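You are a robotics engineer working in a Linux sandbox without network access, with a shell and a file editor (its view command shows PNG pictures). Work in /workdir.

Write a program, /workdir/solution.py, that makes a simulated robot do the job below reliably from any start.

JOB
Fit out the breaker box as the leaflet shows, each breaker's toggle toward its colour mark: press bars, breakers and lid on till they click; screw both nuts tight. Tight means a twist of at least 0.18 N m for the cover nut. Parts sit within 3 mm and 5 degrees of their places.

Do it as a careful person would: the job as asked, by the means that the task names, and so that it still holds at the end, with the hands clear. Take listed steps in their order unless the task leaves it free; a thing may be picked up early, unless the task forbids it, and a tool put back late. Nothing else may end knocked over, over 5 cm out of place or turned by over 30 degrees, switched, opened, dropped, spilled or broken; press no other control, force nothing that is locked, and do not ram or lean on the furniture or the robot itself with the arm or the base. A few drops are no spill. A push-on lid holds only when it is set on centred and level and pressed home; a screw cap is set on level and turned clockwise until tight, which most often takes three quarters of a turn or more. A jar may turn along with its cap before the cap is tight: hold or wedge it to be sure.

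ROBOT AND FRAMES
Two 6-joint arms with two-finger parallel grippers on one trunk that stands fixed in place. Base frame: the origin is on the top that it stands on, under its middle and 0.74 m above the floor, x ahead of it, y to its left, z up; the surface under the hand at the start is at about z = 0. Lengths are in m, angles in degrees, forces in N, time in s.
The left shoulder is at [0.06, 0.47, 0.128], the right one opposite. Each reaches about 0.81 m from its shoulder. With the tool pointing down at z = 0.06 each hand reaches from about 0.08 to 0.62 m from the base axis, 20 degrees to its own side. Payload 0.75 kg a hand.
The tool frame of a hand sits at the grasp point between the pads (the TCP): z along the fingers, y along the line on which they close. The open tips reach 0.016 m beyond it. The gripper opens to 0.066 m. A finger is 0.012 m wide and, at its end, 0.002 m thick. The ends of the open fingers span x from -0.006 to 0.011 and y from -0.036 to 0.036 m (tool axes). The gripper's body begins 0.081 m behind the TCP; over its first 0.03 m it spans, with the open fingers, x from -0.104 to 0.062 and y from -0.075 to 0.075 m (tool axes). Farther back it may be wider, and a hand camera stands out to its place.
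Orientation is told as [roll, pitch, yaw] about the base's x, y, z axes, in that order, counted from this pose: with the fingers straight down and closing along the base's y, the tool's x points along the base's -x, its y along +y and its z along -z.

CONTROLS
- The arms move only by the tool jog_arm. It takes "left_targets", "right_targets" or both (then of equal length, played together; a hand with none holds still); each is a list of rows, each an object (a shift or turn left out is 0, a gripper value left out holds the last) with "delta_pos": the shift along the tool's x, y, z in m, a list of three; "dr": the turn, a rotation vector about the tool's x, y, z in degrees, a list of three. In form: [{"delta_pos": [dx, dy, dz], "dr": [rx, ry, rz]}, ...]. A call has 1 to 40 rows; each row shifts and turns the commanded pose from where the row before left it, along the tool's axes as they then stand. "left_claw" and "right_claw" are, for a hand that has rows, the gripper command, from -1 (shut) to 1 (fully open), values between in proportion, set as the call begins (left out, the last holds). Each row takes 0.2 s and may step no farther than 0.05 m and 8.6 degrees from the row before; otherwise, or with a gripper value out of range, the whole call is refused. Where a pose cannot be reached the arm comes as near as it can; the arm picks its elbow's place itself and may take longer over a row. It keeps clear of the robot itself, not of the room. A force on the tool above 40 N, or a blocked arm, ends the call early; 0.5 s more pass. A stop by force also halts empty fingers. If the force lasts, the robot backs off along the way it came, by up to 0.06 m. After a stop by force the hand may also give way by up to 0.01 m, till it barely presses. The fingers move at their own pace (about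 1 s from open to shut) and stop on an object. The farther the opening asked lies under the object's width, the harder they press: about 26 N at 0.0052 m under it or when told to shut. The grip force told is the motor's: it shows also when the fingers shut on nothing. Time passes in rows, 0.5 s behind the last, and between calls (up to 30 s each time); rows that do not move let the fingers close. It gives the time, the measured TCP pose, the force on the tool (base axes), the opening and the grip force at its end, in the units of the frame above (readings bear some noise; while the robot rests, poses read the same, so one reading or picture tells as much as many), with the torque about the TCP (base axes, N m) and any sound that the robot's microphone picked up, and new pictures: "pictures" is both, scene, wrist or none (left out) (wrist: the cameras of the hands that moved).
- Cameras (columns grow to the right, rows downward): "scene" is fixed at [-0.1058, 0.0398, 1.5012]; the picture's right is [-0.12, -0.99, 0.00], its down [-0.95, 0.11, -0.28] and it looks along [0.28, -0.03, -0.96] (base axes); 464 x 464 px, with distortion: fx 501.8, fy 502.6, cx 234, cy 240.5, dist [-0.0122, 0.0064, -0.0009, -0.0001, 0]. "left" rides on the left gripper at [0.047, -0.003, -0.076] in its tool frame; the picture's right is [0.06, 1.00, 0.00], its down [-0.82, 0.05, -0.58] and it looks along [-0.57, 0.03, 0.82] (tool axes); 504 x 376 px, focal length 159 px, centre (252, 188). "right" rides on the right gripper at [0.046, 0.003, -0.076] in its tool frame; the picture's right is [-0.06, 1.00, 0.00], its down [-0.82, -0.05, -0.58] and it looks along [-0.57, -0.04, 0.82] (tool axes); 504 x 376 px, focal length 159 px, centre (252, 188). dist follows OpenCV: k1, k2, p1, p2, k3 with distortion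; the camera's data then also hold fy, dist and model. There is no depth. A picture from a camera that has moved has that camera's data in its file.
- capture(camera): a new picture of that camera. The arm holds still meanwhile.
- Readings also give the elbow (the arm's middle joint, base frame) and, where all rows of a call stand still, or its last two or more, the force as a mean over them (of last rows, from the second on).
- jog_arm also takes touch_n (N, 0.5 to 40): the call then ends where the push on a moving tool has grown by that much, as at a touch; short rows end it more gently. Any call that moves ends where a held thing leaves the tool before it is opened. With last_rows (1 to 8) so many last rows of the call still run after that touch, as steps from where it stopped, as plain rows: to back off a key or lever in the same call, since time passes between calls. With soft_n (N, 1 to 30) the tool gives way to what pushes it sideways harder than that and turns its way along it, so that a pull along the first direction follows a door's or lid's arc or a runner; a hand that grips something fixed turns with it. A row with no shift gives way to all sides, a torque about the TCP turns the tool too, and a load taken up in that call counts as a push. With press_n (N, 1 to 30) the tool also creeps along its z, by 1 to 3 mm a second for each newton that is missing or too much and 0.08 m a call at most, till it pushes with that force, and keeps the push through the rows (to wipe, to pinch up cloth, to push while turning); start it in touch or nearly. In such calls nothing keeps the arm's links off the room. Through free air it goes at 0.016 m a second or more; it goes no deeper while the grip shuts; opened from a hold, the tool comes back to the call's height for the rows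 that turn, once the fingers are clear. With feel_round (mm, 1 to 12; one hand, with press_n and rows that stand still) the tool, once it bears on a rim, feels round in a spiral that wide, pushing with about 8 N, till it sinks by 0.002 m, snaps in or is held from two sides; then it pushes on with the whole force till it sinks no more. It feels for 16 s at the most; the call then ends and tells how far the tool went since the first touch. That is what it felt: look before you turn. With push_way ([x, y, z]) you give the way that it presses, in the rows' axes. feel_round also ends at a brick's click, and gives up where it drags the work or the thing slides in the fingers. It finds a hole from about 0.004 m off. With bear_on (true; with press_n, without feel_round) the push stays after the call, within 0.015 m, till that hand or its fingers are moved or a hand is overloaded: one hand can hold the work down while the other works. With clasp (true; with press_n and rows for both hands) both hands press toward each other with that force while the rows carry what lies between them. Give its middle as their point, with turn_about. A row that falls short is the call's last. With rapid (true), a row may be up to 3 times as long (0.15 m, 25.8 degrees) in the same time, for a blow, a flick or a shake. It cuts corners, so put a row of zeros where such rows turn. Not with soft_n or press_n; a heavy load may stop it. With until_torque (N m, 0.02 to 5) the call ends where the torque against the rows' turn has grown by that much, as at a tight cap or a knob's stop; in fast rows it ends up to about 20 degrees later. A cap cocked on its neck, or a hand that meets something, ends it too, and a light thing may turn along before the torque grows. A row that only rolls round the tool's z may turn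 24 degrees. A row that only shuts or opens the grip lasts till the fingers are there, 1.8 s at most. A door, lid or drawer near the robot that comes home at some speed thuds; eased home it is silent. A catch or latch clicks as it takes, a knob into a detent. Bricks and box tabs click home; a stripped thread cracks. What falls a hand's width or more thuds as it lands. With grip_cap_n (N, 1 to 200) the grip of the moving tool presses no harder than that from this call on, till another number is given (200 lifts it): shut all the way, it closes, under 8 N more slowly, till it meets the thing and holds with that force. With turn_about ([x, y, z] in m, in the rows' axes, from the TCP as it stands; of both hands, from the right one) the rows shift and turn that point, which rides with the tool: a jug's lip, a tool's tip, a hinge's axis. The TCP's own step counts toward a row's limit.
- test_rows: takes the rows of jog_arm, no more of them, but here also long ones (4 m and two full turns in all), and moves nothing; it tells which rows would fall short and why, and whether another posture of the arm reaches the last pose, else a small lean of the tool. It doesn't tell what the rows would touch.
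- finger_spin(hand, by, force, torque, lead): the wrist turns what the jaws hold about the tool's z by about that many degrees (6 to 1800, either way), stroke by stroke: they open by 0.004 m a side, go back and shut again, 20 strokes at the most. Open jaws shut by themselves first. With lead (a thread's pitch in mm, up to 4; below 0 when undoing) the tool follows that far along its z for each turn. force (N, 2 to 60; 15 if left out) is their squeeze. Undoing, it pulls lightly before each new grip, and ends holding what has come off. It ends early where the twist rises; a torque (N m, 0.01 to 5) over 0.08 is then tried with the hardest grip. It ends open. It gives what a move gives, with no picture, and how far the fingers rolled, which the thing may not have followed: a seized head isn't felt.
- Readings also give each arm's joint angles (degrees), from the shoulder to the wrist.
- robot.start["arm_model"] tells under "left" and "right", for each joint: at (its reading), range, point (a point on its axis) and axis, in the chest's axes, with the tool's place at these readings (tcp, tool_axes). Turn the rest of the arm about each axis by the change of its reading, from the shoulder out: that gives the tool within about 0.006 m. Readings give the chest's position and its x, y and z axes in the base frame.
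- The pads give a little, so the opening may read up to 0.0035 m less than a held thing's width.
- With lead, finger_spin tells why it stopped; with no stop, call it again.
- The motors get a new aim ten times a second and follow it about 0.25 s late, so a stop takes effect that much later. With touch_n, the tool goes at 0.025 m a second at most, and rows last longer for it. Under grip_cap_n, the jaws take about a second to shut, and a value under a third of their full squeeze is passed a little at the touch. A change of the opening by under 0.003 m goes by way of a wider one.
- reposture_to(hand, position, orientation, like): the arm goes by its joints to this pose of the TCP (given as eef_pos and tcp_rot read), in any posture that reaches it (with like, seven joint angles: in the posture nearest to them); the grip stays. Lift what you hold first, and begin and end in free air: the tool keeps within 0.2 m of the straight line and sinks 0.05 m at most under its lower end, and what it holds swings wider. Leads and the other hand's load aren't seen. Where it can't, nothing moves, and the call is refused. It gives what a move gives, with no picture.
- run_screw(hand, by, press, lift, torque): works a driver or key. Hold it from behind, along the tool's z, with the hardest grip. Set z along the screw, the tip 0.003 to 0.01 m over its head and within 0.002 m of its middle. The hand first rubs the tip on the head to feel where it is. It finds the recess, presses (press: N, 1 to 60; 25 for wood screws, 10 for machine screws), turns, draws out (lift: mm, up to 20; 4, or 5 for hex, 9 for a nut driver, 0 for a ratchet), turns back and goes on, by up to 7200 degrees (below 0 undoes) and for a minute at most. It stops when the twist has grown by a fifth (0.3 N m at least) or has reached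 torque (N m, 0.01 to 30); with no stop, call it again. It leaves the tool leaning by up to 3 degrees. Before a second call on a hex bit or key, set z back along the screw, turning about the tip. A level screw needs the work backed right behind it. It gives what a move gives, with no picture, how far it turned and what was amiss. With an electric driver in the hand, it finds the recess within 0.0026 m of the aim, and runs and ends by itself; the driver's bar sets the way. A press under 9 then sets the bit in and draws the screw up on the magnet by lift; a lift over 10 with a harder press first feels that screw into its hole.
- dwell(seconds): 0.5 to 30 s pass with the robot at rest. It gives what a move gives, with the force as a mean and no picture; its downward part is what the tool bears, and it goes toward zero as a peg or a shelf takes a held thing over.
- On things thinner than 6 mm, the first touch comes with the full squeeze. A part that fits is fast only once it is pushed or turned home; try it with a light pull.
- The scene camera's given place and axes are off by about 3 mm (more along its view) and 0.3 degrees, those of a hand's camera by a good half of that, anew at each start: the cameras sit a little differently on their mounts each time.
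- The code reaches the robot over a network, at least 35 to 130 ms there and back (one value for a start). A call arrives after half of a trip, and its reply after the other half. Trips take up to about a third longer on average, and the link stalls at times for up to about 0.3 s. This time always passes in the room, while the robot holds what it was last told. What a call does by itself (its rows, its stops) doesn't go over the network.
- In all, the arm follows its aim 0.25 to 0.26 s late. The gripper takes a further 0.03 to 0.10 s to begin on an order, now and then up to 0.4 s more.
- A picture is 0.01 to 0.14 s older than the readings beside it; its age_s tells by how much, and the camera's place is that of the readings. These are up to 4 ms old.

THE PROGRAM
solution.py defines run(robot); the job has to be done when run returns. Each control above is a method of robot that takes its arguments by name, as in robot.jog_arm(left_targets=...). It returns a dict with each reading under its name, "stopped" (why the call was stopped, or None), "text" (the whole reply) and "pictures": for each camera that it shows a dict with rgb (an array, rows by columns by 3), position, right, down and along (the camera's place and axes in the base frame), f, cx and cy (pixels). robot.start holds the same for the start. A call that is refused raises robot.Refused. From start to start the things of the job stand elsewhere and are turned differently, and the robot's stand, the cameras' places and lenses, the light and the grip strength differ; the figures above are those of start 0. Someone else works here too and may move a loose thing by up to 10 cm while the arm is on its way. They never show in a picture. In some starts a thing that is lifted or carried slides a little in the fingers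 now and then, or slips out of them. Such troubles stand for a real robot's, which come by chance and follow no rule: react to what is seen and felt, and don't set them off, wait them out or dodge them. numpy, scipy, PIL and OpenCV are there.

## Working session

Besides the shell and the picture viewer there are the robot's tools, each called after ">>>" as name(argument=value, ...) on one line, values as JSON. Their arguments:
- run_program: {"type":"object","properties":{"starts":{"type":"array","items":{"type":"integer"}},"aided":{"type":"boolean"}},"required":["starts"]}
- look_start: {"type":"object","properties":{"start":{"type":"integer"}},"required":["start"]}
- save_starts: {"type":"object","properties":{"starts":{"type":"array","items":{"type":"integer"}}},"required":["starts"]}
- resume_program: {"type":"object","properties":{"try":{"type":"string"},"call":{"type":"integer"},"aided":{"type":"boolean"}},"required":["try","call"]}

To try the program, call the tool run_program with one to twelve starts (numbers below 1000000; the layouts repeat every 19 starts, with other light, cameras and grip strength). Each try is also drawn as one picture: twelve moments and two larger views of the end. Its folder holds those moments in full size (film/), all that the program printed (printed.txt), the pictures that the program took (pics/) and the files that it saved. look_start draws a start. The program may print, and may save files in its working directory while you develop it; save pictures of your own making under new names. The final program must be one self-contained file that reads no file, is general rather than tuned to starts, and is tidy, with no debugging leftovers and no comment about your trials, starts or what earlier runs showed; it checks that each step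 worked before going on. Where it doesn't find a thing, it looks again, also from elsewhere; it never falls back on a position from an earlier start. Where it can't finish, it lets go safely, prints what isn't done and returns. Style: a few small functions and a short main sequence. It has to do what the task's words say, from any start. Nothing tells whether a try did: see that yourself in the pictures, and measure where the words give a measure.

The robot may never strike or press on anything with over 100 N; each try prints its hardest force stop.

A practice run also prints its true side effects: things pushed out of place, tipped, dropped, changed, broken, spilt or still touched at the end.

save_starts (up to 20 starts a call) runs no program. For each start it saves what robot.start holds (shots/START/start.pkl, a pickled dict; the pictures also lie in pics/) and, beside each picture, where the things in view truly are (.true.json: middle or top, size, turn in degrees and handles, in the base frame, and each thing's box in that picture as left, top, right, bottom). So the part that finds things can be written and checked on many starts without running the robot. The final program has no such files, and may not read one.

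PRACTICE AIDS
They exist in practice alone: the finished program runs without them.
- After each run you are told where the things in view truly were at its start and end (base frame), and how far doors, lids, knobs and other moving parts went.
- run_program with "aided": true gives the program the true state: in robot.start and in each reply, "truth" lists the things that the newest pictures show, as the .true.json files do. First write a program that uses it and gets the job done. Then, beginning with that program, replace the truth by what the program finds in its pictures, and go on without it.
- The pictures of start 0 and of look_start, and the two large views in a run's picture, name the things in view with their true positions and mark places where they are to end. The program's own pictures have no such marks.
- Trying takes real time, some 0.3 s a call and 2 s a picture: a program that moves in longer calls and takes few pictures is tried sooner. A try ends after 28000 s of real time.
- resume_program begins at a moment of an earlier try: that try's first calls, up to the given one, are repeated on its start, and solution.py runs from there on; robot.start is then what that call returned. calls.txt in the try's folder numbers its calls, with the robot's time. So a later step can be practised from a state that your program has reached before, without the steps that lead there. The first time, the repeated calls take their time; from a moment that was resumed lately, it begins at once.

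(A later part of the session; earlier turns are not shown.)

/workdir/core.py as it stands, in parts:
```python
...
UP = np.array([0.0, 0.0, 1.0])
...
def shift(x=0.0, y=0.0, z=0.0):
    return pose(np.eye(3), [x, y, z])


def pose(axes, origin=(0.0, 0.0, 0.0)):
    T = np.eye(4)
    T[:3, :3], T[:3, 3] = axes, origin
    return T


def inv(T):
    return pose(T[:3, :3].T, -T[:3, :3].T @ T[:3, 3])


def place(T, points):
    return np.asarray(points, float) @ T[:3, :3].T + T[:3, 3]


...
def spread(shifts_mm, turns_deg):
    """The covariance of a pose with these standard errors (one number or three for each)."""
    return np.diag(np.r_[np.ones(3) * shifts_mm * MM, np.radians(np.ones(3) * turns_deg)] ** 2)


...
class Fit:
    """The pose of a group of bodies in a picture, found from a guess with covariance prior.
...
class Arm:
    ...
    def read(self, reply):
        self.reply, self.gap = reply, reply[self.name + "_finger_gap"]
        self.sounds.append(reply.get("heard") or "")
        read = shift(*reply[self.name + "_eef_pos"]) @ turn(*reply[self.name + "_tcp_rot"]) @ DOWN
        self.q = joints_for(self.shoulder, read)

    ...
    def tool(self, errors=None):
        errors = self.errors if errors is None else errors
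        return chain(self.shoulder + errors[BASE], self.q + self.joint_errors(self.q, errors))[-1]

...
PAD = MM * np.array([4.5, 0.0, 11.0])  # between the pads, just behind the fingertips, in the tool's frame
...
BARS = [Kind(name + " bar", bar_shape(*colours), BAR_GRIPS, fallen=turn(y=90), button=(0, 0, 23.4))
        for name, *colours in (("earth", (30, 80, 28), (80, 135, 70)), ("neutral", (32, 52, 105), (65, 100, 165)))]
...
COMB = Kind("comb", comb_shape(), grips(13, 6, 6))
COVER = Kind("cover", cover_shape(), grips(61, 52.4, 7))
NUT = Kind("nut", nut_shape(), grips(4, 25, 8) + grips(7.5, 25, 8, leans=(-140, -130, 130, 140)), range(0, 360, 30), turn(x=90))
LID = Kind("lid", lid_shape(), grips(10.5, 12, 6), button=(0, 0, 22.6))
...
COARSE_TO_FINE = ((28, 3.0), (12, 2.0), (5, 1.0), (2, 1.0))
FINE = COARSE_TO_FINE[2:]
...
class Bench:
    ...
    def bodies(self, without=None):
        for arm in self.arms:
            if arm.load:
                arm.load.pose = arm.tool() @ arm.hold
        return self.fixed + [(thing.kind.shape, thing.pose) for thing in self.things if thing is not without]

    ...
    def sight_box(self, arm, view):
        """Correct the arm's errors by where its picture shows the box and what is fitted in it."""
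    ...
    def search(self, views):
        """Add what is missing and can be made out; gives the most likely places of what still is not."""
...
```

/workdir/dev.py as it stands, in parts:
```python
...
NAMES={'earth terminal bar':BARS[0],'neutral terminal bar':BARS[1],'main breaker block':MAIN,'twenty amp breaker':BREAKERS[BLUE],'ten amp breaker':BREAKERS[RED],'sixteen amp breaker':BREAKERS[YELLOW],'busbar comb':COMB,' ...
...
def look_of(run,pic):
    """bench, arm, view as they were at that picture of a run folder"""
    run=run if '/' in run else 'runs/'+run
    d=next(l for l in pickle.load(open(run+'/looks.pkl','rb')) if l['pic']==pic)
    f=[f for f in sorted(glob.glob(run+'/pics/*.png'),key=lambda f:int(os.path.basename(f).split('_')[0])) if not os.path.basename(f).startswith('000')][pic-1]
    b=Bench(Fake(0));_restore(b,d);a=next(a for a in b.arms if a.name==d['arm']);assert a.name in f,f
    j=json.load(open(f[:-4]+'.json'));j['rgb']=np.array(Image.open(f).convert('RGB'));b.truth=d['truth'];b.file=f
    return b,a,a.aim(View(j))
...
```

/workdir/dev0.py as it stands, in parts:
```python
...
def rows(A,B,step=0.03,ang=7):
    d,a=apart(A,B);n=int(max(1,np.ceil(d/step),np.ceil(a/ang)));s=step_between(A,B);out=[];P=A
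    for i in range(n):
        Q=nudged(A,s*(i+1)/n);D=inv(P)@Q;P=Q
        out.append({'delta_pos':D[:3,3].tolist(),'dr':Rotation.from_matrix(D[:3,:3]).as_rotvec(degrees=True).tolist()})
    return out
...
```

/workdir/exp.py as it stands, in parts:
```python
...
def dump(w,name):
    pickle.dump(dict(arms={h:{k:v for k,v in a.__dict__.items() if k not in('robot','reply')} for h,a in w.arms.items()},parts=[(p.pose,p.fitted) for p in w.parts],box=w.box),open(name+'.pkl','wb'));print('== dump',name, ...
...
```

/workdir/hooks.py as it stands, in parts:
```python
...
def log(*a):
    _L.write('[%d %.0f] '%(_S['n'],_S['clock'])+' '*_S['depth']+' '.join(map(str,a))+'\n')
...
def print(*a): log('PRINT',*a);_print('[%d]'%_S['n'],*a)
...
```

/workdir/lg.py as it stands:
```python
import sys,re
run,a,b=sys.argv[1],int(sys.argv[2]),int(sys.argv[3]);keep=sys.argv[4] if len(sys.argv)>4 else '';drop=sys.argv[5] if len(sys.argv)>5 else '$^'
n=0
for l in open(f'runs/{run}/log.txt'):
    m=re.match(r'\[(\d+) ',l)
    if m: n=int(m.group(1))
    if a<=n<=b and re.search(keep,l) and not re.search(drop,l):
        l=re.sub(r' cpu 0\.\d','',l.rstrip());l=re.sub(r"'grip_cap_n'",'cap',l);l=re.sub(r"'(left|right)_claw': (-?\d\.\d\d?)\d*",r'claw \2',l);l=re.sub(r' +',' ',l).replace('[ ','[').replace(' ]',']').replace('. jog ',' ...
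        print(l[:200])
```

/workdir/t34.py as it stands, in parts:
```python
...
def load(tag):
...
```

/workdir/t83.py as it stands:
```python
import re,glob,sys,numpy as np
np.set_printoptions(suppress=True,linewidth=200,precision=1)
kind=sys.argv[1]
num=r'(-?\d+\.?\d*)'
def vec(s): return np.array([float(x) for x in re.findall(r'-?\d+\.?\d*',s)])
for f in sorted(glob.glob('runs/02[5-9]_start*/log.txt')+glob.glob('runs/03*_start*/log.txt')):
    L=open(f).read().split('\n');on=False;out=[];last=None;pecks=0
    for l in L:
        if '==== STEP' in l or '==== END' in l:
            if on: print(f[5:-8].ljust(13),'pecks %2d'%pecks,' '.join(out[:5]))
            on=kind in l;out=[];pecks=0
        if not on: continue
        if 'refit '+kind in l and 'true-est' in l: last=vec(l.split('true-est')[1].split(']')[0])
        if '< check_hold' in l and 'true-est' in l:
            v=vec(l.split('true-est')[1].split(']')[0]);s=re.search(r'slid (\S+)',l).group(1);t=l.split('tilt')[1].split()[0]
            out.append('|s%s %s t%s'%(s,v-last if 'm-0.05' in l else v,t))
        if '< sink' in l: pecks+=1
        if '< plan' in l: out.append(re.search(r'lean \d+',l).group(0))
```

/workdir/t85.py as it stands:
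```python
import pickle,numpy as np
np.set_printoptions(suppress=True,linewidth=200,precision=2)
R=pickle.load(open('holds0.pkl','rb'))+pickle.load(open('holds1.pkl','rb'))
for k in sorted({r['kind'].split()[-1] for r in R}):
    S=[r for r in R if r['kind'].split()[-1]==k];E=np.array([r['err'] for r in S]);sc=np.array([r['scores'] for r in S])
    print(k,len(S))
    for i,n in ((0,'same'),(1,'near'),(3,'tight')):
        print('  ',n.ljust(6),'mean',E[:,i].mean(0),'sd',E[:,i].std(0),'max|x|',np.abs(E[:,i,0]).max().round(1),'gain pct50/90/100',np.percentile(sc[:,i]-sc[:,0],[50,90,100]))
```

```bash
cd /workdir && cat >> t85.py <<'E'
print()
for r in R:
    s=r['scores']
    if s[1]-s[3]>0.025 or s[2]-max(s[1],s[3])>0.04 or s[3]-s[0]>0.18:
        print(r['run'][5:],r['pic'],r['kind'][:9],np.array(s)[[0,3,1,2]],*[r['err'][i].round(1) for i in (0,3,1,2)],'tilt',np.round([r['tilt'][i] for i in (0,3,1)],0),r['ttilt'])
E
python3 t85.py | sed -n '30,$p' | sed 's/  */ /g; s/\[ /[/g; s/ \]/]/g'
```

```text
025_start46 137 nut [0.46 0.49 0.53 0.52] [0.4 0.1 0.9] [0. 0.1 0.9] [-0.7 0.2 2.6] [-1.1 0.2 3.] tilt [0. 0. 2.] 0
025_start48 106 yellow br [0.28 0.46 0.45 0.46] [0.5 0.3 0.4] [-0.3 0.3 0.3] [-0.4 0.3 0.3] [-0.3 0.3 0.3] tilt [1. 1. 1.] 1
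025_start48 134 nut [0.5 0.52 0.56 0.54] [-0.4 -0. -0.2] [-0.5 -0. 0.2] [-1. -0. 1.4] [-1.7 0. 2.1] tilt [0. 0. 2.] 0
025_start50 91 comb [0.16 0.16 0.17 0.4] [1.1 0.6 -0.2] [1.1 0.6 -0.2] [1. 0.6 -0.2] [0.7 1.8 -10.1] tilt [0. 0. 0.] 1
026_start46 62 yellow br [0.15 0.4 0.42 0.42] [1.1 0.2 0.9] [-0.1 0.4 0.4] [-0.2 0.4 0.4] [-0.2 0.4 0.4] tilt [1. 1. 1.] 1
026_start46 97 comb [0.47 0.48 0.5 0.51] [0.2 -0.7 -0.2] [0.4 -0.7 0.1] [1. -0.8 0.8] [0.3 -0.8 1.3] tilt [0. 0. 1.] 0
026_start46 118 nut [0.38 0.49 0.53 0.53] [-0. -0.7 0.2] [0.3 -0.6 0.5] [-0.2 -0.5 1.8] [-0.7 -0.6 2.5] tilt [0. 0. 3.] 0
026_start56 76 blue brea [0.28 0.58 0.65 0.66] [0.2 0. -3.7] [0.4 -0.1 -1.7] [0. -0.5 0.4] [0. -0.5 0.5] tilt [1. 2. 2.] 2
026_start58 67 yellow br [0.36 0.55 0.62 0.62] [-0.2 -0.1 -4.9] [-0.3 0. -1.8] [-0.6 -0.3 -0.3] [-0.7 -0.3 -0.] tilt [1. 1. 1.] 0
026_start58 103 nut [0.45 0.48 0.52 0.52] [-0.9 -0.5 0.2] [-0.8 -0.5 0.4] [-1. -0.6 1.4] [-1.7 -0.5 2.2] tilt [0. 0. 2.] 0
026_start62 118 nut [0.47 0.6 0.71 0.71] [-0.3 -0.5 0.5] [0.1 -0.4 -0.2] [1.2 -0.4 -0.8] [1.3 -0.4 -0.9] tilt [0. 1. 4.] 0
027_start55 63 main bloc [0.24 0.51 0.51 0.56] [-0.6 -0.9 1.9] [-0.4 -0.9 2.7] [-0.3 -0.9 2.8] [-0.5 -0.9 3.2] tilt [89. 90. 90.] 90
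027_start55 136 nut [0.33 0.37 0.4 0.4] [0.4 0.3 -0.2] [0.5 0.3 0.1] [0.3 0.3 1.1] [-0.8 0.4 2.3] tilt [0. 1. 3.] 1
027_start71 77 red break [0.09 0.21 0.22 0.53] [4.4 3.3 -46.6] [5.8 3.3 -46.4] [5.8 3.3 -46.2] [1.1 1.4 -7.1] tilt [1. 2. 2.] 0
027_start71 124 nut [0.44 0.59 0.64 0.62] [-0.3 0. 0.6] [0.9 0.3 0.4] [1.6 0.2 0.] [1.7 0.2 -0.] tilt [4. 4. 4.] 2
027_start71 159 nut [0.39 0.61 0.64 0.64] [0.4 0.7 1.] [1.3 0.8 0.9] [1.4 0.8 0.8] [1.5 0.8 0.8] tilt [5. 4. 4.] 0
028_start71 160 nut [0.18 0.54 0.65 0.64] [-0.6 0.9 -0.2] [0.1 0.9 0.4] [0.4 0.9 0.4] [0.2 0.8 0.4] tilt [0. 1. 4.] 0
028_start75 125 cover [0.32 0.7 0.71 0.72] [0.2 2. -2.8] [0.1 0.4 0.6] [0.1 0.4 0.6] [0.1 0.4 0.7] tilt [5. 4. 4.] 4
028_start77 110 nut [0.4 0.47 0.5 0.49] [0.4 0.2 1.4] [0. 0.3 1.2] [-0.5 0.3 2.7] [-0.7 0.3 2.7] tilt [0. 0. 2.] 0
028_start79 122 nut [0.34 0.43 0.46 0.45] [0.5 0.3 -0.5] [0.3 0.2 -0.9] [0.7 0.3 -1.3] [0.8 0.3 -1.6] tilt [0. 1. 2.] 0
028_start79 129 nut [0.53 0.53 0.57 0.55] [-0.1 -0.1 0.1] [-0.4 -0.1 0.] [0. -0.1 -0.1] [-0.6 -0.1 0.5] tilt [0. 0. 2.] 0
028_start81 94 comb [0.45 0.48 0.51 0.52] [0.2 -0.2 0.3] [0.4 -0.3 0.8] [1.1 -0.4 2.6] [-0.1 -0.4 3.1] tilt [0. 0. 2.] 0
028_start81 115 nut [0.53 0.57 0.68 0.68] [-0.3 -0.2 0.8] [0.2 -0.1 0.8] [1.8 -0.1 -0.1] [1.8 -0.1 -0.2] tilt [0. 1. 4.] 0
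028_start83 58 red break [0.42 0.61 0.6 0.6] [-0.7 -0.2 0.2] [-0.2 -0.2 0.1] [-0.2 -0.2 0.1] [-0.2 -0.2 0.2] tilt [1. 0. 0.] 1
028_start83 63 yellow br [0.18 0.64 0.64 0.65] [-1.1 -0.3 0.] [0.4 -0.4 0.4] [0.4 -0.4 0.5] [0.4 -0.4 0.5] tilt [1. 1. 1.] 1
028_start83 126 nut [0.47 0.5 0.55 0.52] [-0.8 0. -0.2] [-1. 0. 0.2] [-1.3 0. 0.9] [-1.7 0.1 1.1] tilt [0. 1. 3.] 1
025_start43 70 yellow br [0.08 0.09 0.1 0.56] [-1.8 -0.2 -14.9] [-1.5 -0.1 -14.4] [-2.4 -0.2 -14.6] [-0.5 0.2 -0.4] tilt [1. 0. 2.] 0
025_start43 101 yellow br [0.05 0.46 0.51 0.52] [-0.3 -0.4 -4.8] [0.2 -0.4 -0.3] [-0.3 -0.3 0.6] [-0.3 -0.3 0.7] tilt [1. 1. 1.] 1
025_start43 131 nut [0.45 0.56 0.65 0.64] [0.1 0.2 0.4] [0.6 0.2 -0.1] [2. 0.3 -0.9] [2. 0.3 -1.] tilt [1. 2. 4.] 1
025_start45 111 nut [0.45 0.48 0.5 0.5] [-0.1 0.7 0.3] [-0.1 0.6 0.3] [0.3 0.7 0.1] [0.2 0.7 0.] tilt [0. 1. 2.] 0
025_start45 118 nut [0.49 0.5 0.53 0.53] [-0.7 -0.3 0.5] [-1. -0.3 0.8] [-1.4 -0.3 1.6] [-1.5 -0.3 1.7] tilt [0. 1. 3.] 1
025_start47 42 neutral b [0.45 0.49 0.57 0.58] [-0.5 0.6 0.1] [0.1 0.6 1.1] [0.9 0.6 3.8] [1. 0.6 4.1] tilt [1. 1. 1.] 1
025_start49 44 earth bar [0.36 0.35 0.39 0.39] [-0.2 -0. -0.3] [-0.3 -0. -0.] [-0.6 -0. 0.2] [-0.5 -0. 0.3] tilt [1. 1. 1.] 1
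025_start51 92 comb [0.41 0.42 0.48 0.5] [0.9 -0.2 -0.] [1. -0.2 0.6] [1.2 -0.3 2.5] [0. -0.3 3.1] tilt [0. 1. 3.] 0
026_start50 77 red break [0.31 0.55 0.55 0.56] [-0.3 -1.1 0.5] [0.5 -1.1 0.2] [0.5 -1.2 0.1] [0.5 -1.1 0.1] tilt [1. 1. 1.] 1
026_start50 92 comb [0.14 0.15 0.14 0.34] [-0.1 0. 0.4] [-0.1 0. 0.5] [-0.1 -0. 0.7] [-0.5 1.1 -8.9] tilt [1. 1. 1.] 1
026_start50 125 nut [0.29 0.44 0.51 0.5] [-0.6 1.4 0.2] [-0.6 1.4 1.] [-1.2 1.4 2.3] [-2. 1.4 3.] tilt [0. 1. 4.] 0
026_start59 90 yellow br [0.09 0.33 0.38 0.69] [0.3 2.4 -36.2] [2.3 2.3 -35.6] [2.2 2.2 -35.] [0.1 1.5 -16.8] tilt [1. 3. 3.] 9
026_start59 122 nut [0.39 0.42 0.45 0.45] [0.5 -0.3 -0.2] [0.4 -0.3 0.1] [-0. -0.3 1.5] [-0.7 -0.4 2.5] tilt [0. 0. 2.] 0
026_start61 36 earth bar [0.23 0.31 0.38 0.33] [0.2 -0.1 1.] [-0.5 -0.1 0.5] [1.4 -0.1 0.9] [0. -0.1 0.1] tilt [6. 7. 11.] 13
026_start63 105 nut [0.51 0.5 0.53 0.53] [-0.1 -0.2 0.8] [-0.2 -0.2 0.9] [0.3 -0.2 0.5] [0.2 -0.2 0.5] tilt [1. 1. 2.] 1
026_start63 112 nut [0.42 0.44 0.47 0.47] [-0.5 0.5 -0.] [-0.7 0.5 0.1] [-0.7 0.4 0.3] [-0.9 0.5 0.6] tilt [0. 1. 2.] 0
027_start64 66 yellow br [0.3 0.55 0.55 0.55] [-0.3 -0.6 0.5] [0.4 -0.6 0.6] [0.4 -0.6 0.6] [0.4 -0.6 0.6] tilt [1. 1. 1.] 1
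027_start66 49 neutral b [0.2 0.32 0.35 0.35] [-0.4 -0.5 -0.3] [0.3 -0.4 -0.6] [1. -0.4 -2.1] [1.3 -0.4 -2.7] tilt [0. 1. 0.] 0
027_start66 117 nut [0.39 0.46 0.5 0.48] [-0.2 -0. 0.6] [0.1 -0. 0.7] [0.2 -0. 0.8] [0.2 -0.1 0.8] tilt [0. 1. 2.] 0
027_start66 124 nut [0.39 0.46 0.5 0.49] [0.3 0.6 0.5] [0.4 0.5 1.] [-0.7 0.6 3.1] [-0.7 0.6 3.2] tilt [0. 0. 1.] 0
027_start70 77 red break [0.04 0.25 0.2 0.51] [-1. -0.2 -7.] [1.5 -1.3 -4.9] [-1.4 -0.8 -0.7] [-0.8 -0.7 -0.5] tilt [1. 0. 2.] 1
027_start70 87 comb [0.42 0.44 0.47 0.48] [-0.3 -0.6 0.3] [-0.2 -0.7 0.8] [0.3 -0.7 2.] [-0.6 -0.8 2.4] tilt [0. 1. 2.] 0
027_start72 57 blue brea [0.23 0.42 0.4 0.41] [-1. -0.3 0.5] [-0.2 -0.3 0.9] [0. -0.3 1.2] [-0. -0.3 1.1] tilt [2. 2. 2.] 1
027_start93 45 earth bar [0.09 0.28 0.43 0.44] [1.2 1.2 -0.4] [1.8 0.7 1.9] [-1.3 1.2 4.3] [-1.9 1.2 4.9] tilt [86. 88. 89.] 90
027_start93 48 earth bar [0.21 0.21 0.21 0.26] [-0.6 -0.4 0.1] [-0.4 -0.4 -0.] [-0.3 -0.4 -0.1] [-1.1 -1.7 -2.2] tilt [90. 90. 90.] 90
027_start93 154 nut [0.46 0.46 0.49 0.48] [-0.1 0.3 0.1] [-0.2 0.3 0.2] [0. 0.3 0.3] [-0.2 0.3 0.5] tilt [0. 0. 1.] 0
028_start73 117 nut [0.49 0.55 0.6 0.59] [-0.3 -0.1 -0.3] [-0.5 -0.1 0.3] [-0.8 -0.1 0.8] [-1.2 -0.1 1.1] tilt [1. 1. 4.] 1
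028_start78 114 nut [0.41 0.42 0.46 0.46] [0.6 0.5 0.4] [0.6 0.5 0.8] [0.4 0.6 1.6] [-0.4 0.6 2.4] tilt [0. 1. 2.] 0
028_start80 36 earth bar [0.32 0.34 0.37 0.37] [0.1 -0.7 0.4] [-0.1 -0.7 0.5] [0.4 -0.7 1.1] [-0.1 -0.7 0.9] tilt [7. 7. 9.] 12
028_start82 109 nut [0.54 0.58 0.6 0.59] [0.2 -0.2 -0.] [0.3 -0.2 0.3] [0. -0.2 1.] [-0.2 -0.2 1.3] tilt [1. 1. 2.] 1
028_start88 71 yellow br [0.25 0.61 0.61 0.6] [-2.2 -0.3 0.1] [-1. -0.3 -0.1] [-1. -0.3 -0.1] [-1. -0.3 -0.1] tilt [1. 1. 1.] 1
028_start88 81 red break [0.31 0.41 0.63 0.62] [-0.6 -0.2 -6.9] [-0.4 0. -5.7] [-1.1 -0. 0.] [-1.2 -0.1 0.4] tilt [2. 1. 1.] 0
028_start88 108 nut [0.36 0.56 0.56 0.56] [-1.4 -1.2 -0.3] [-0.9 -1.1 0.1] [-0.8 -1.1 1.2] [-0.7 -1.1 1.9] tilt [1. 1. 1.] 1
```

```bash
cd /workdir && python3 t83.py lid | sed 's/  */ /g; s/\[ /[/g; s/ \]/]/g' | cut -c1-170 | awk '$3>1'; python3 t83.py lid | awk '{print $3}' | sort -n | uniq -c
```

```text
025_start44 pecks 4 lean 0 |s0.4 [0.6 0.1 -0.1] t1 |s0.0 [-7.3 -1.6 -0.2] t0 |s0.0 [-6.7 -1.1 -0.4] t0 |s0.0 [-7.4 -1. -0.1] t0
025_start45 pecks 2 lean 0 |s0.3 [0.9 0.1 -0.4] t0 |s0.0 [-5.3 -4.2 -1.1] t0 |s0.0 [-6. -3.4 -0.8] t0 |s0.0 [-6. -3.9 -1.1] t0
025_start46 pecks 2 lean 0 |s1.4 [-1. 0.1 -1.4] t1 |s0.0 [-9.2 -10.2 -0.3] t1 |s0.0 [-9. -10.9 -0.1] t0 |s0.0 [-8.6 -9.9 -0.] t0
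025_start47 pecks 2 lean 5 |s0.3 [-0.8 -0.3 -0.6] t0 |s2.7 [-4.8 -5.8 -0.8] t0 |s0.0 [-4.8 -6.6 -0.3] t0 |s0.0 [-4.4 -6.6 -0.2] t0
025_start48 pecks 3 lean 0 |s1.5 [0. 0.5 -1.2] t1 |s0.0 [2.2 -3.4 0.1] t1 |s0.0 [2.6 -4. -0.7] t1 |s0.0 [2.1 -2.7 -0.8] t0
025_start49 pecks 2 lean 5 |s0.6 [-0.1 0. -0.5] t1 |s0.0 [-4.8 5.3 -1.] t1 |s0.0 [-4.2 5.5 -0.4] t0 |s0.0 [-4.3 5.4 -0.3] t0
026_start50 pecks 2 lean 5 |s0.3 [0.3 -0.2 0.2] t0 |s0.0 [-7.8 -2.5 -0.3] t0 |s0.0 [-8.5 -3.1 -0.7] t0 |s0.0 [-7.6 -3.4 -0.7] t0
026_start58 pecks 3 lean 25 |s1.2 [-1.7 -0.1 0.4] t0 |s0.0 [-2.1 -1.3 -0.9] t0 |s0.0 [-2.7 -0.7 -0.1] t1 |s0.0 [-2.4 -1.5 0.] t0
026_start60 pecks 2 lean 0 |s2.0 [-0.9 0.7 0.] t1 |s0.0 [0.6 -6.9 -1.1] t1 |s0.0 [1. -7.1 -0.5] t0 |s0.0 [0.9 -7. -1.1] t0
026_start61 pecks 3 lean 0 |s0.3 [0.1 -0.1 -0.2] t1 |s0.0 [-1.6 -1.1 -0.2] t0 |s0.0 [-0.9 -1. -0.9] t0 |s0.0 [-1.1 -1.2 -0.7] t1
026_start62 pecks 2 lean 0 |s0.3 [-0.1 -0.2 -0.6] t1 |s0.0 [5. 2.1 -0.6] t1 |s0.0 [4.5 2.9 -1.] t0 |s0.0 [5.2 2.5 -0.6] t0
027_start55 pecks 2 lean 0 |s0.5 [-0.9 0.2 -0.7] t0 |s0.0 [-2. -7.5 -1.1] t0 |s0.0 [-2.6 -7.2 -0.9] t0 |s0.0 [-2.4 -7.7 -0.5] t0
027_start65 pecks 2 lean 0 |s1.1 [-0.2 -0.3 -1.1] t0 |s0.0 [-1.2 13.8 -0.7] t0 |s0.0 [-1. 13.7 -0.3] t0 |s0.0 [-1.3 14.6 -0.3] t0
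027_start68 pecks 2 lean 0 |s0.8 [0. 0.2 -1.2] t1 |s0.0 [-3.3 -1.4 -0.9] t0 |s0.0 [-2.9 -1.5 -1.] t0 |s0.0 [-3.5 -0.9 -0.3] t0
027_start70 pecks 3 lean 0 |s0.7 [0. -0.2 -0.5] t0 |s0.0 [1.5 5.4 -0.3] t0 |s0.0 [0.9 5.6 -0.6] t0 |s0.0 [0.9 5.7 -0.5] t0
027_start74 pecks 11 lean 0 |s0.8 [1.4 -0.3 -1.7] t0 |s0.0 [2. -5.5 -1.1] t1 |s0.0 [2. -5.4 -1.1] t1 |s1.9 [1.5 -6.8 -1.2] t3
028_start71 pecks 3 lean 10 |s1.2 [-0.8 -0.3 0.3] t0 |s0.0 [0.7 -1. -0.6] t0 |s0.0 [1.1 -0.7 -0.8] t1 |s0.0 [0.5 -0.8 -0.2] t0
028_start73 pecks 2 lean 25 |s2.2 [1.1 -0.3 0.2] t0 |s0.0 [-4.7 -4.1 -0.4] t0 |s0.0 [-4. -3.9 0.1] t0 |s0.0 [-4.2 -3.3 -0.3] t0
028_start76 pecks 2 lean 10 |s0.8 [0.7 0.3 -0.2] t0 |s0.0 [-4. -3.5 -1.] t0 |s0.0 [-3.5 -3.7 -1.1] t0 |s0.0 [-4.2 -3.2 -1.2] t0
028_start77 pecks 2 lean 25 |s1.2 [-0.6 0.5 -0.3] t0 |s0.0 [-1.9 3.5 -0.8] t0 |s0.0 [-1.4 3.6 -0.1] t0 |s0.0 [-1.4 4.8 0.2] t0
028_start78 pecks 2 lean 0 |s0.3 [-0.6 0.8 -0.5] t0 |s0.0 [2.9 -2.9 -0.9] t0 |s0.0 [2.7 -2.8 -0.6] t0 |s0.0 [2.4 -2.5 -0.2] t0
028_start80 pecks 14 lean 0 |s1.0 [1.5 0.4 -0.5] t1 |s0.0 [2.7 9.3 -1.2] t0 |s0.0 [2.9 9. -0.7] t0 |s1.6 [2.8 7.2 -1.2] t3
028_start81 pecks 2 lean 0 |s0.2 [-0.3 0.8 -0.4] t1 |s0.0 [-1.7 -5.1 -0.7] t0 |s0.0 [-1.6 -4.5 -0.8] t0 |s0.0 [-1.5 -5.3 -0.1] t0
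028_start83 pecks 2 lean 5 |s0.2 [0. 0.3 -0.1] t0 |s0.0 [-2.2 -2.7 -0.3] t0 |s0.0 [-2.9 -2.6 -0.7] t0 |s0.0 [-2.3 -3.4 -0.9] t0
     19 1
     16 2
      5 3
      1 4
      1 11
      1 14
```

```bash
cd /workdir && python3 lg.py 028_start80 837 856 | cut -c1-150; python3 lg.py 028_start80 856 965 'look pic'
```

```text
[837 1338] look pic 149 left [285.2 291.2 80.3] yaw -179.4 tilt 0.5
[837 1338] < check_hold m-0.05 slid 1.0 far 0.43 | true-est [6.1 11.8 0.3] yaw -89 tilt 1
[837 1338] < pick_up True
[837 1338] > insert
[838 1342] l 18 [263.1 73.3 151.3] F [-4 9 -5] Tz 0.02 gap 10.9
[838 1342] > take_aim
[839 1342] look pic 150 left [259.2 63 150.5] yaw 90.2 tilt 0.4
[839 1342] sight True 0.69 n1566 [1.1 1.5 0.3] [0.1 -0.1 0]
[839 1342] < check_hold m0.04 slid 0.0 far 0.69 | true-est [2.7 9.3 -1.2] yaw -180 tilt 0
[840 1344] l 1 [264.5 66.4 145.4] F [-4 10 -3] Tz 0.01 gap 10.9
[841 1345] l 1 [263.5 65.3 145.5] F [2 -4 -1] Tz -0.02 gap 10.9
[842 1346] l 1 [263.2 65.8 145.6] F [3 -6 0] Tz -0.02 gap 10.9
[842 1346] < settle False [0.3 -2.3 0.6] [0.2 -0.1 -0.4]
[843 1347] l 3 [261.8 68.4 128] F [4 -7 2] Tz -0.06 gap 10.9
[843 1347] > take_aim
[844 1347] look pic 151 left [258.9 59.4 127.4] yaw 89.9 tilt 0.0
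[844 1347] sight True 0.67 n1604 [0.2 0.3 -0.1] [0 0 -0]
[844 1347] < check_hold m0.12 slid 0.0 far 0.54 | true-est [2.9 9 -0.7] yaw -180 tilt 0
[845 1349] l 1 [263 67.8 123.1] F [-2 1 1] Tz 0.01 gap 10.9
[845 1349] < settle True [0.3 -0.1 -2.1] [0.1 0 0.1]
[846 1351] l 6 [263.1 66.7 119] F [-2 -3 13] Tz 0.05 gap 10.9
[847 1353] l 5 [263.1 66.6 118.7] F [-1 -2 16] Tz 0.03 gap 10.9
[848 1354] l 3 [263.1 66.5 118.7] F [-0 -2 19] Tz 0.12 gap 10.9
[848 1354] < sink h 4.1 off [0.5 -1.5 4.1] [-0.3 -0.1 0]
[849 1355] l 1 [263.1 66.5 118.7] F [-4 4 7] Tz 0.03 gap 10.9
[850 1356] l 2 [263 68.5 122.6] F [-2 3 -5] Tz 0.01 gap 10.9
[850 1356] > take_aim
[851 1356] look pic 152 left [260.3 59.8 121.9] yaw 90.0 tilt 0.5
[851 1356] sight True 0.64 n1659 [-0.1 0 0.5] [-0 -0 0]
[851 1356] < check_hold m0.07 slid 1.6 far 0.47 | true-est [2.8 7.2 -1.2] yaw -180 tilt 3
[852 1358] l 1 [263.2 66.8 121.8] F [3 -10 1] Tz 0.01 gap 10.9
[852 1358] < settle True [0.5 -0 0.1] [0.2 0.2 -0.2]
[853 1360] l 6 [263 66.9 119.3] F [-2 0 7] Tz 0.05 gap 10.9
[854 1361] l 3 [263 66.8 119.3] F [-4 6 6] Tz 0.02 gap 10.9
[854 1361] < sink h 5.1 off [0.3 -0.4 5.1] [-0.7 -0.2 0]
[855 1362] l 1 [263.1 66.8 119.3] F [-2 1 5] Tz 0.04 gap 10.9
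[856 1363] l 2 [262.9 67.9 124.3] F [-4 9 -4] Tz 0.0 gap 10.9
[873 1380] look pic 153 left [259.4 59.9 122.4] yaw 90.3 tilt 1.8
[903 1414] look pic 154 left [260.1 61.2 123.2] yaw 90.6 tilt 2.0
[931 1444] look pic 155 left [259 60.3 123.8] yaw 90.2 tilt 1.8
[958 1473] look pic 156 left [259.5 55.2 124.5] yaw 90.1 tilt 1.9
```

```bash
cd /workdir && cat > t84.py <<'E'
exec(open('dev.py').read())
import re
def vec(s): return np.array([float(x) for x in re.findall(r'-?\d+\.?\d*',s)])
part=int(sys.argv[1]);rows=[]
H=[(0.05, 0.05, 0.1, FINE), (2.5, 2.5, 3.0, FINE), (2.5, 8.0, 2.0, COARSE_TO_FINE),(1.0,1.0,1.0,FINE),(0.6,0.6,3.0,FINE),(0.6,0.6,1.5,FINE),(0.6,3.0,2.0,FINE)]
for f in sorted(glob.glob('runs/02[5-8]_start*/log.txt'))[part::2]:
    run=f[:-8];last=None;pic=None;corr=None
    for l in open(f):
        if re.search(r'look pic \d',l): pic=int(l.split('look pic')[1].split()[0]);first=True
        if ' refit ' in l and 'true-est' in l and first: last=vec(l.split('true-est')[1].split(']')[0]);first=False
        if '< check_hold m' in l and 'true-est' in l:
            margin=float(re.search(r'm(-?\d\.\d+)',l).group(1))
            b,a,v=look_of(run,pic);th=a.load
            if th.kind not in (LID,COMB,NUT,COVER,*BARS): continue
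            ref=last
            if margin>0:
                b.sight_box(a,v);bx=[t for t in b.truth if t['name']=='breaker box']
                if not bx: continue
                ref=np.r_[(np.array(bx[0]['centre'])-b.box[:3,3])[:2]*1e3,0]
            others, across = b.bodies(th), a.tool()[:3, 1]
            axes = np.kron(np.eye(2), np.c_[np.cross(across, UP), across, UP])
            pad=shift(*place(a.tool(),PAD));rel=inv(pad)@th.pose
            fits=[Fit(v, [(th.kind.shape, rel)], pad, axes @ spread((aside, 0.6, down), (0.6, tilt, 0.6)) @ axes.T, others, passes) for aside, down, tilt, passes in H]
            poses=[x.pose@rel for x in fits]
            c=lambda T: place(T,[0,0,th.kind.shape.high[2]/2])
            t=min((t for t in b.truth if NAMES.get(t['name']) is th.kind),key=lambda t:np.linalg.norm(c(th.pose)-t['centre']))
            rows.append(dict(run=run,pic=pic,margin=margin,kind=th.kind.name,lean=np.degrees(np.arccos(-a.tool()[2,2])),scores=[x.score for x in fits],
              err=[axes[:3,:3].T@((t['centre']-c(P))*1e3-ref) for P in poses],tilt=[np.degrees(np.arccos(min(1,abs(P[2,2])))) for P in poses],ttilt=t['tilt']))
pickle.dump(rows,open('holds%d.pkl'%part,'wb'))
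E
python3 - <<'E'
import pickle
L=pickle.load(open('/workdir/runs/028_start80/looks.pkl','rb'));print([t for t in L[151]['truth'] if 'box' in t['name']])
E
(OMP_NUM_THREADS=1 timeout 560 python3 t84.py 0 & OMP_NUM_THREADS=1 timeout 560 python3 t84.py 1 & wait)
```

```text
[{'name': 'breaker box cover', 'centre': [0.263, 0.076, 0.059], 'size': [0.29, 0.17, 0.072], 'yaw': -90.0, 'tilt': 0, 'foot_top_z': [0.023, 0.095]}, {'name': 'breaker box back', 'centre': [0.263, 0.075, 0.052], 'size': [0.29, 0.17, 0.086], 'yaw': -90.0, 'tilt': 0, 'foot_top_z': [0.009, 0.095]}]
```

```bash
cd /workdir && sed -i "s/t\['name'\]=='breaker box'\]/t['name']==('breaker box cover' if th.kind is LID else 'breaker box back')]/" t84.py && (OMP_NUM_THREADS=1 timeout 570 python3 t84.py 0 & OMP_NUM_THREADS=1 timeout 570 python3 t84.py 1 & wait); cat > t85.py <<'E'
import pickle,numpy as np
np.set_printoptions(suppress=True,linewidth=200,precision=2)
R=pickle.load(open('holds0.pkl','rb'))+pickle.load(open('holds1.pkl','rb'))
for pick in (True,False):
  print('PICK' if pick else 'AIM')
  for k in sorted({r['kind'].split()[-1] for r in R}):
    S=[r for r in R if r['kind'].split()[-1]==k and (r['margin']<0)==pick and r['ttilt']<60];E=np.array([r['err'] for r in S]);sc=np.array([r['scores'] for r in S]);tl=np.array([np.array(r['tilt'])-r['ttilt'] for r in S])
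    print(k,len(S))
    for i,n in ((0,'same'),(1,'near'),(3,'1,1,1'),(4,'.6.6,3'),(5,'.6.6,1.5'),(6,'.6,3,2')):
        print('  ',n.ljust(9),'mean',E[:,i].mean(0),'sd',E[:,i].std(0),'max|x|',np.abs(E[:,i,0]).max().round(1),'tilt rms %.2f'%np.sqrt((tl[:,i]**2).mean()),'gain',np.percentile(sc[:,i]-sc[:,0],[50,90,100]))
E
python3 t85.py
```

```text
PICK
bar 92
   same      mean [0.03 0.05 0.1 ] sd [0.5  0.41 0.39] max|x| 1.6 tilt rms 0.97 gain [0. 0. 0.]
   near      mean [-0.05  0.05  0.3 ] sd [0.62 0.41 0.96] max|x| 2.5 tilt rms 0.89 gain [0.02 0.06 0.16]
   1,1,1     mean [0.02 0.05 0.12] sd [0.5  0.41 0.5 ] max|x| 1.7 tilt rms 0.94 gain [0.01 0.05 0.13]
   .6.6,3    mean [-0.02  0.05  0.1 ] sd [0.5  0.41 0.42] max|x| 1.2 tilt rms 0.90 gain [0.02 0.04 0.14]
   .6.6,1.5  mean [0.   0.05 0.1 ] sd [0.47 0.4  0.41] max|x| 1.2 tilt rms 0.91 gain [0.02 0.05 0.13]
   .6,3,2    mean [0.01 0.05 0.23] sd [0.48 0.41 0.9 ] max|x| 1.5 tilt rms 0.93 gain [0.02 0.05 0.14]
comb 45
   same      mean [ 0.11 -0.12 -0.32] sd [0.58 0.42 0.45] max|x| 1.8 tilt rms 0.41 gain [0. 0. 0.]
   near      mean [ 0.23 -0.16  0.64] sd [0.59 0.43 0.93] max|x| 1.6 tilt rms 1.05 gain [0.01 0.03 0.08]
   1,1,1     mean [ 0.14 -0.13 -0.05] sd [0.54 0.42 0.5 ] max|x| 1.5 tilt rms 0.48 gain [0.   0.01 0.05]
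   .6.6,3    mean [ 0.14 -0.13 -0.17] sd [0.55 0.42 0.47] max|x| 1.6 tilt rms 0.94 gain [0.   0.01 0.04]
   .6.6,1.5  mean [ 0.14 -0.13 -0.18] sd [0.56 0.42 0.47] max|x| 1.8 tilt rms 0.50 gain [0.   0.01 0.05]
   .6,3,2    mean [ 0.05 -0.16  0.69] sd [0.57 0.43 0.92] max|x| 1.7 tilt rms 0.92 gain [0.01 0.03 0.06]
cover 45
   same      mean [-0.01  0.05  0.29] sd [0.42 0.53 0.67] max|x| 0.9 tilt rms 0.37 gain [0. 0. 0.]
   near      mean [-0.04  0.01  0.38] sd [0.42 0.44 0.48] max|x| 0.9 tilt rms 0.31 gain [0.01 0.04 0.38]
   1,1,1     mean [-0.03  0.01  0.38] sd [0.41 0.45 0.47] max|x| 0.9 tilt rms 0.31 gain [0.01 0.04 0.38]
   .6.6,3    mean [-0.03  0.01  0.37] sd [0.41 0.45 0.47] max|x| 0.8 tilt rms 0.31 gain [0.01 0.04 0.36]
   .6.6,1.5  mean [-0.03  0.01  0.37] sd [0.41 0.45 0.47] max|x| 0.8 tilt rms 0.31 gain [0.01 0.04 0.36]
   .6,3,2    mean [-0.04  0.01  0.38] sd [0.41 0.45 0.48] max|x| 0.8 tilt rms 0.31 gain [0.01 0.04 0.38]
lid 43
   same      mean [ 0.2   0.14 -0.33] sd [0.69 0.43 0.36] max|x| 2.3 tilt rms 0.42 gain [0. 0. 0.]
   near      mean [-0.05  0.09 -0.47] sd [0.72 0.44 0.51] max|x| 2.1 tilt rms 0.40 gain [0.01 0.06 0.11]
   1,1,1     mean [ 0.06  0.09 -0.48] sd [0.6  0.44 0.47] max|x| 1.8 tilt rms 0.39 gain [0.01 0.06 0.11]
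   .6.6,3    mean [ 0.12  0.1  -0.48] sd [0.63 0.44 0.45] max|x| 2.0 tilt rms 0.38 gain [0.01 0.05 0.11]
   .6.6,1.5  mean [ 0.11  0.09 -0.48] sd [0.62 0.44 0.45] max|x| 2.0 tilt rms 0.38 gain [0.01 0.05 0.11]
   .6,3,2    mean [ 0.15  0.09 -0.51] sd [0.66 0.44 0.49] max|x| 2.1 tilt rms 0.39 gain [0.01 0.05 0.11]
nut 95
   same      mean [0.05 0.02 0.27] sd [0.51 0.48 0.42] max|x| 1.5 tilt rms 1.38 gain [0. 0. 0.]
   near      mean [0.11 0.03 0.67] sd [0.7  0.48 0.8 ] max|x| 2.1 tilt rms 1.92 gain [0.05 0.15 0.47]
   1,1,1     mean [0.09 0.02 0.38] sd [0.52 0.47 0.44] max|x| 1.4 tilt rms 1.31 gain [0.02 0.12 0.37]
   .6.6,3    mean [0.18 0.02 0.39] sd [0.48 0.47 0.42] max|x| 1.4 tilt rms 1.72 gain [0.04 0.12 0.47]
   .6.6,1.5  mean [0.12 0.02 0.35] sd [0.48 0.47 0.42] max|x| 1.4 tilt rms 1.37 gain [0.03 0.12 0.44]
   .6,3,2    mean [0.03 0.03 0.65] sd [0.5  0.47 0.57] max|x| 1.4 tilt rms 1.61 gain [0.04 0.13 0.44]
AIM
bar 192
   same      mean [ 0.01  0.06 -0.22] sd [0.53 0.39 0.97] max|x| 1.8 tilt rms 1.13 gain [0. 0. 0.]
   near      mean [-0.04  0.06 -0.07] sd [0.61 0.39 0.71] max|x| 1.7 tilt rms 0.91 gain [0.01 0.03 0.18]
   1,1,1     mean [ 0.04  0.06 -0.16] sd [0.55 0.39 0.78] max|x| 1.7 tilt rms 1.08 gain [0.01 0.03 0.13]
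   .6.6,3    mean [ 0.03  0.06 -0.19] sd [0.57 0.39 0.9 ] max|x| 1.8 tilt rms 0.96 gain [0.01 0.03 0.09]
   .6.6,1.5  mean [ 0.04  0.06 -0.18] sd [0.56 0.39 0.89] max|x| 1.6 tilt rms 1.00 gain [0.   0.02 0.09]
   .6,3,2    mean [ 0.01  0.06 -0.08] sd [0.52 0.39 0.7 ] max|x| 1.6 tilt rms 0.94 gain [0.01 0.03 0.19]
comb 94
   same      mean [ 0.44 -0.08  1.41] sd [1.21 0.55 1.2 ] max|x| 3.9 tilt rms 0.99 gain [0. 0. 0.]
   near      mean [-0.09 -0.08  1.35] sd [1.15 0.56 0.88] max|x| 3.3 tilt rms 0.71 gain [0.01 0.02 0.06]
   1,1,1     mean [ 0.4  -0.08  1.41] sd [1.23 0.56 1.01] max|x| 3.9 tilt rms 0.89 gain [0.   0.02 0.05]
   .6.6,3    mean [ 0.43 -0.08  1.38] sd [1.19 0.56 1.12] max|x| 3.7 tilt rms 1.03 gain [0.   0.02 0.05]
   .6.6,1.5  mean [ 0.41 -0.08  1.39] sd [1.19 0.56 1.12] max|x| 3.9 tilt rms 0.89 gain [0.   0.01 0.04]
   .6,3,2    mean [ 0.45 -0.08  1.25] sd [1.19 0.56 0.99] max|x| 3.7 tilt rms 0.76 gain [0.01 0.02 0.06]
cover 88
   same      mean [ 0.03 -0.1   0.46] sd [0.45 0.46 0.59] max|x| 1.2 tilt rms 0.35 gain [0. 0. 0.]
   near      mean [ 0.05 -0.08  0.52] sd [0.45 0.45 0.44] max|x| 1.1 tilt rms 0.30 gain [0.   0.   0.25]
   1,1,1     mean [ 0.05 -0.08  0.51] sd [0.45 0.45 0.44] max|x| 1.1 tilt rms 0.30 gain [0.   0.   0.24]
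   .6.6,3    mean [ 0.05 -0.09  0.49] sd [0.44 0.45 0.5 ] max|x| 1.0 tilt rms 0.34 gain [0.   0.   0.03]
   .6.6,1.5  mean [ 0.05 -0.1   0.47] sd [0.44 0.47 0.6 ] max|x| 1.1 tilt rms 0.36 gain [0.   0.   0.03]
   .6,3,2    mean [ 0.04 -0.08  0.52] sd [0.45 0.45 0.44] max|x| 1.1 tilt rms 0.30 gain [0.   0.   0.24]
lid 117
   same      mean [ 0.11  0.11 -0.68] sd [1.35 0.43 0.46] max|x| 4.7 tilt rms 0.82 gain [0. 0. 0.]
   near      mean [ 0.71  0.15 -0.64] sd [1.54 0.47 0.69] max|x| 5.6 tilt rms 0.42 gain [0.01 0.03 0.27]
   1,1,1     mean [ 0.25  0.13 -0.65] sd [1.39 0.43 0.4 ] max|x| 5.1 tilt rms 0.55 gain [0.01 0.03 0.27]
   .6.6,3    mean [ 0.18  0.13 -0.62] sd [1.36 0.43 0.38] max|x| 4.8 tilt rms 0.39 gain [0.   0.03 0.24]
   .6.6,1.5  mean [ 0.18  0.12 -0.63] sd [1.38 0.43 0.41] max|x| 4.9 tilt rms 0.52 gain [0.   0.03 0.22]
   .6,3,2    mean [ 0.15  0.17 -0.48] sd [1.36 0.48 0.73] max|x| 4.9 tilt rms 0.54 gain [0.01 0.03 0.27]
nut 211
   same      mean [ 0.42  0.11 -0.06] sd [1.72 0.96 1.17] max|x| 4.9 tilt rms 2.01 gain [0. 0. 0.]
   near      mean [0.39 0.11 0.32] sd [1.59 0.99 1.38] max|x| 4.5 tilt rms 1.76 gain [0.02 0.05 0.5 ]
   1,1,1     mean [0.44 0.11 0.03] sd [1.63 0.99 1.17] max|x| 4.6 tilt rms 1.98 gain [0.01 0.04 0.45]
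   .6.6,3    mean [0.51 0.12 0.01] sd [1.64 0.99 1.17] max|x| 4.7 tilt rms 1.74 gain [0.01 0.05 0.43]
   .6.6,1.5  mean [ 0.48  0.11 -0.01] sd [1.65 0.99 1.16] max|x| 4.7 tilt rms 1.90 gain [0.01 0.04 0.43]
   .6,3,2    mean [0.4  0.12 0.28] sd [1.68 0.98 1.3 ] max|x| 4.6 tilt rms 1.82 gain [0.01 0.05 0.43]
```

```bash
cd /workdir && cat > t86.py <<'E'
import pickle,numpy as np
np.set_printoptions(suppress=True,linewidth=200,precision=2)
R=pickle.load(open('holds0.pkl','rb'))+pickle.load(open('holds1.pkl','rb'))
def rule(r,near,m,mid=None):
    s=r['scores'];i=near
    if mid and s[mid]>s[i]+m: i=mid
    if s[2]>s[i]+m and r['err'][2][2]>r['err'][0][2]: i=2
    return i if s[i]>max(.22,s[0]+r['margin']) else 0
for pick in (True,False):
  print('PICK' if pick else 'AIM')
  for k in sorted({r['kind'].split()[-1] for r in R}):
    S=[r for r in R if r['kind'].split()[-1]==k and (r['margin']<0)==pick and r['ttilt']<60]
    for name,a in (('old',(1,.05)),('p3',(4,.05)),('p1.5',(5,.05)),('p3 .08',(4,.08)),('p3 mid',(4,.06,6))):
        I=[rule(r,*a) for r in S];E=np.array([r['err'][i] for r,i in zip(S,I)]);t=np.array([r['tilt'][i]-r['ttilt'] for r,i in zip(S,I)])
        print(k.ljust(6),name.ljust(7),'rms',np.sqrt((E**2).mean(0)),'max',np.abs(E).max(0).round(1),'tilt %.2f'%np.sqrt((t**2).mean()),'n lower',I.count(2),I.count(6))
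E
python3 t86.py
```

```text
PICK
bar    old     rms [0.62 0.41 1.  ] max [2.5 1.1 3.9] tilt 0.89 n lower 0 0
bar    p3      rms [0.51 0.41 0.66] max [1.2 1.1 4.2] tilt 0.88 n lower 2 0
bar    p1.5    rms [0.48 0.41 0.65] max [1.2 1.1 4.2] tilt 0.91 n lower 2 0
bar    p3 .08  rms [0.5  0.41 0.61] max [1.2 1.1 4.2] tilt 0.88 n lower 1 0
bar    p3 mid  rms [0.5  0.41 0.61] max [1.2 1.1 3.4] tilt 0.88 n lower 1 1
comb   old     rms [0.63 0.46 1.13] max [1.6 1.  2.7] tilt 1.05 n lower 0 0
comb   p3      rms [0.56 0.44 0.83] max [1.6 1.  3.2] tilt 0.89 n lower 2 0
comb   p1.5    rms [0.58 0.45 0.92] max [1.8 1.  3.2] tilt 0.68 n lower 3 0
comb   p3 .08  rms [0.56 0.44 0.5 ] max [1.6 1.  0.9] tilt 0.94 n lower 0 0
comb   p3 mid  rms [0.56 0.44 0.83] max [1.6 1.  3.2] tilt 0.89 n lower 2 0
cover  old     rms [0.42 0.45 0.61] max [0.9 0.9 1.1] tilt 0.31 n lower 0 0
cover  p3      rms [0.41 0.45 0.6 ] max [0.8 0.9 1.1] tilt 0.31 n lower 0 0
cover  p1.5    rms [0.41 0.45 0.6 ] max [0.8 0.9 1.1] tilt 0.31 n lower 0 0
cover  p3 .08  rms [0.41 0.45 0.6 ] max [0.8 0.9 1.1] tilt 0.31 n lower 0 0
cover  p3 mid  rms [0.41 0.45 0.6 ] max [0.8 0.9 1.1] tilt 0.31 n lower 0 0
lid    old     rms [0.72 0.45 0.7 ] max [2.1 0.9 1.7] tilt 0.40 n lower 0 0
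lid    p3      rms [0.64 0.45 0.66] max [2.  0.9 1.7] tilt 0.38 n lower 0 0
lid    p1.5    rms [0.63 0.45 0.66] max [2.  0.9 1.7] tilt 0.38 n lower 0 0
lid    p3 .08  rms [0.64 0.45 0.66] max [2.  0.9 1.7] tilt 0.38 n lower 0 0
lid    p3 mid  rms [0.64 0.45 0.66] max [2.  0.9 1.7] tilt 0.38 n lower 0 0
nut    old     rms [0.7  0.48 1.05] max [2.1 1.4 3. ] tilt 1.92 n lower 0 0
nut    p3      rms [0.51 0.47 0.57] max [1.4 1.4 2.1] tilt 1.72 n lower 0 0
nut    p1.5    rms [0.53 0.47 0.61] max [1.9 1.4 2.9] tilt 1.38 n lower 1 0
nut    p3 .08  rms [0.51 0.47 0.57] max [1.4 1.4 2.1] tilt 1.72 n lower 0 0
nut    p3 mid  rms [0.51 0.47 0.57] max [1.4 1.4 2.1] tilt 1.72 n lower 0 0
AIM
bar    old     rms [0.53 0.39 0.86] max [1.8 1.1 2.6] tilt 1.11 n lower 0 0
bar    p3      rms [0.53 0.39 0.88] max [1.8 1.1 3.5] tilt 1.13 n lower 2 0
bar    p1.5    rms [0.53 0.39 0.88] max [1.8 1.1 3.5] tilt 1.13 n lower 2 0
bar    p3 .08  rms [0.53 0.39 0.88] max [1.8 1.1 3.5] tilt 1.13 n lower 2 0
bar    p3 mid  rms [0.53 0.39 0.88] max [1.8 1.1 3.5] tilt 1.13 n lower 0 2
comb   old     rms [1.29 0.56 1.86] max [3.9 1.8 3.8] tilt 0.98 n lower 0 0
comb   p3      rms [1.29 0.56 1.85] max [3.9 1.8 3.8] tilt 0.99 n lower 0 0
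comb   p1.5    rms [1.29 0.56 1.85] max [3.9 1.8 3.8] tilt 0.99 n lower 0 0
comb   p3 .08  rms [1.29 0.56 1.85] max [3.9 1.8 3.8] tilt 0.99 n lower 0 0
comb   p3 mid  rms [1.29 0.56 1.85] max [3.9 1.8 3.8] tilt 0.99 n lower 0 0
cover  old     rms [0.45 0.45 0.67] max [1.2 1.  1.4] tilt 0.30 n lower 0 0
cover  p3      rms [0.45 0.45 0.68] max [1.2 1.  1.4] tilt 0.30 n lower 1 0
cover  p1.5    rms [0.45 0.45 0.68] max [1.2 1.  1.4] tilt 0.30 n lower 1 0
cover  p3 .08  rms [0.45 0.45 0.68] max [1.2 1.  1.4] tilt 0.30 n lower 1 0
cover  p3 mid  rms [0.45 0.45 0.68] max [1.2 1.  1.4] tilt 0.30 n lower 0 1
lid    old     rms [1.39 0.44 0.76] max [4.7 1.3 1.9] tilt 0.56 n lower 0 0
lid    p3      rms [1.37 0.44 0.77] max [4.7 1.3 1.9] tilt 0.56 n lower 0 0
lid    p1.5    rms [1.37 0.44 0.76] max [4.7 1.3 1.9] tilt 0.60 n lower 1 0
lid    p3 .08  rms [1.37 0.44 0.77] max [4.7 1.3 1.9] tilt 0.56 n lower 0 0
lid    p3 mid  rms [1.37 0.44 0.77] max [4.7 1.3 1.9] tilt 0.56 n lower 0 0
nut    old     rms [1.74 1.   1.23] max [4.9 9.9 9.7] tilt 2.00 n lower 0 0
nut    p3      rms [1.75 1.   1.25] max [4.9 9.8 9.4] tilt 1.96 n lower 3 0
nut    p1.5    rms [1.75 1.   1.25] max [4.9 9.8 9.4] tilt 2.00 n lower 3 0
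nut    p3 .08  rms [1.75 1.   1.22] max [4.9 9.8 9.4] tilt 1.96 n lower 1 0
nut    p3 mid  rms [1.75 1.   1.25] max [4.9 9.8 9.4] tilt 1.96 n lower 3 0
```

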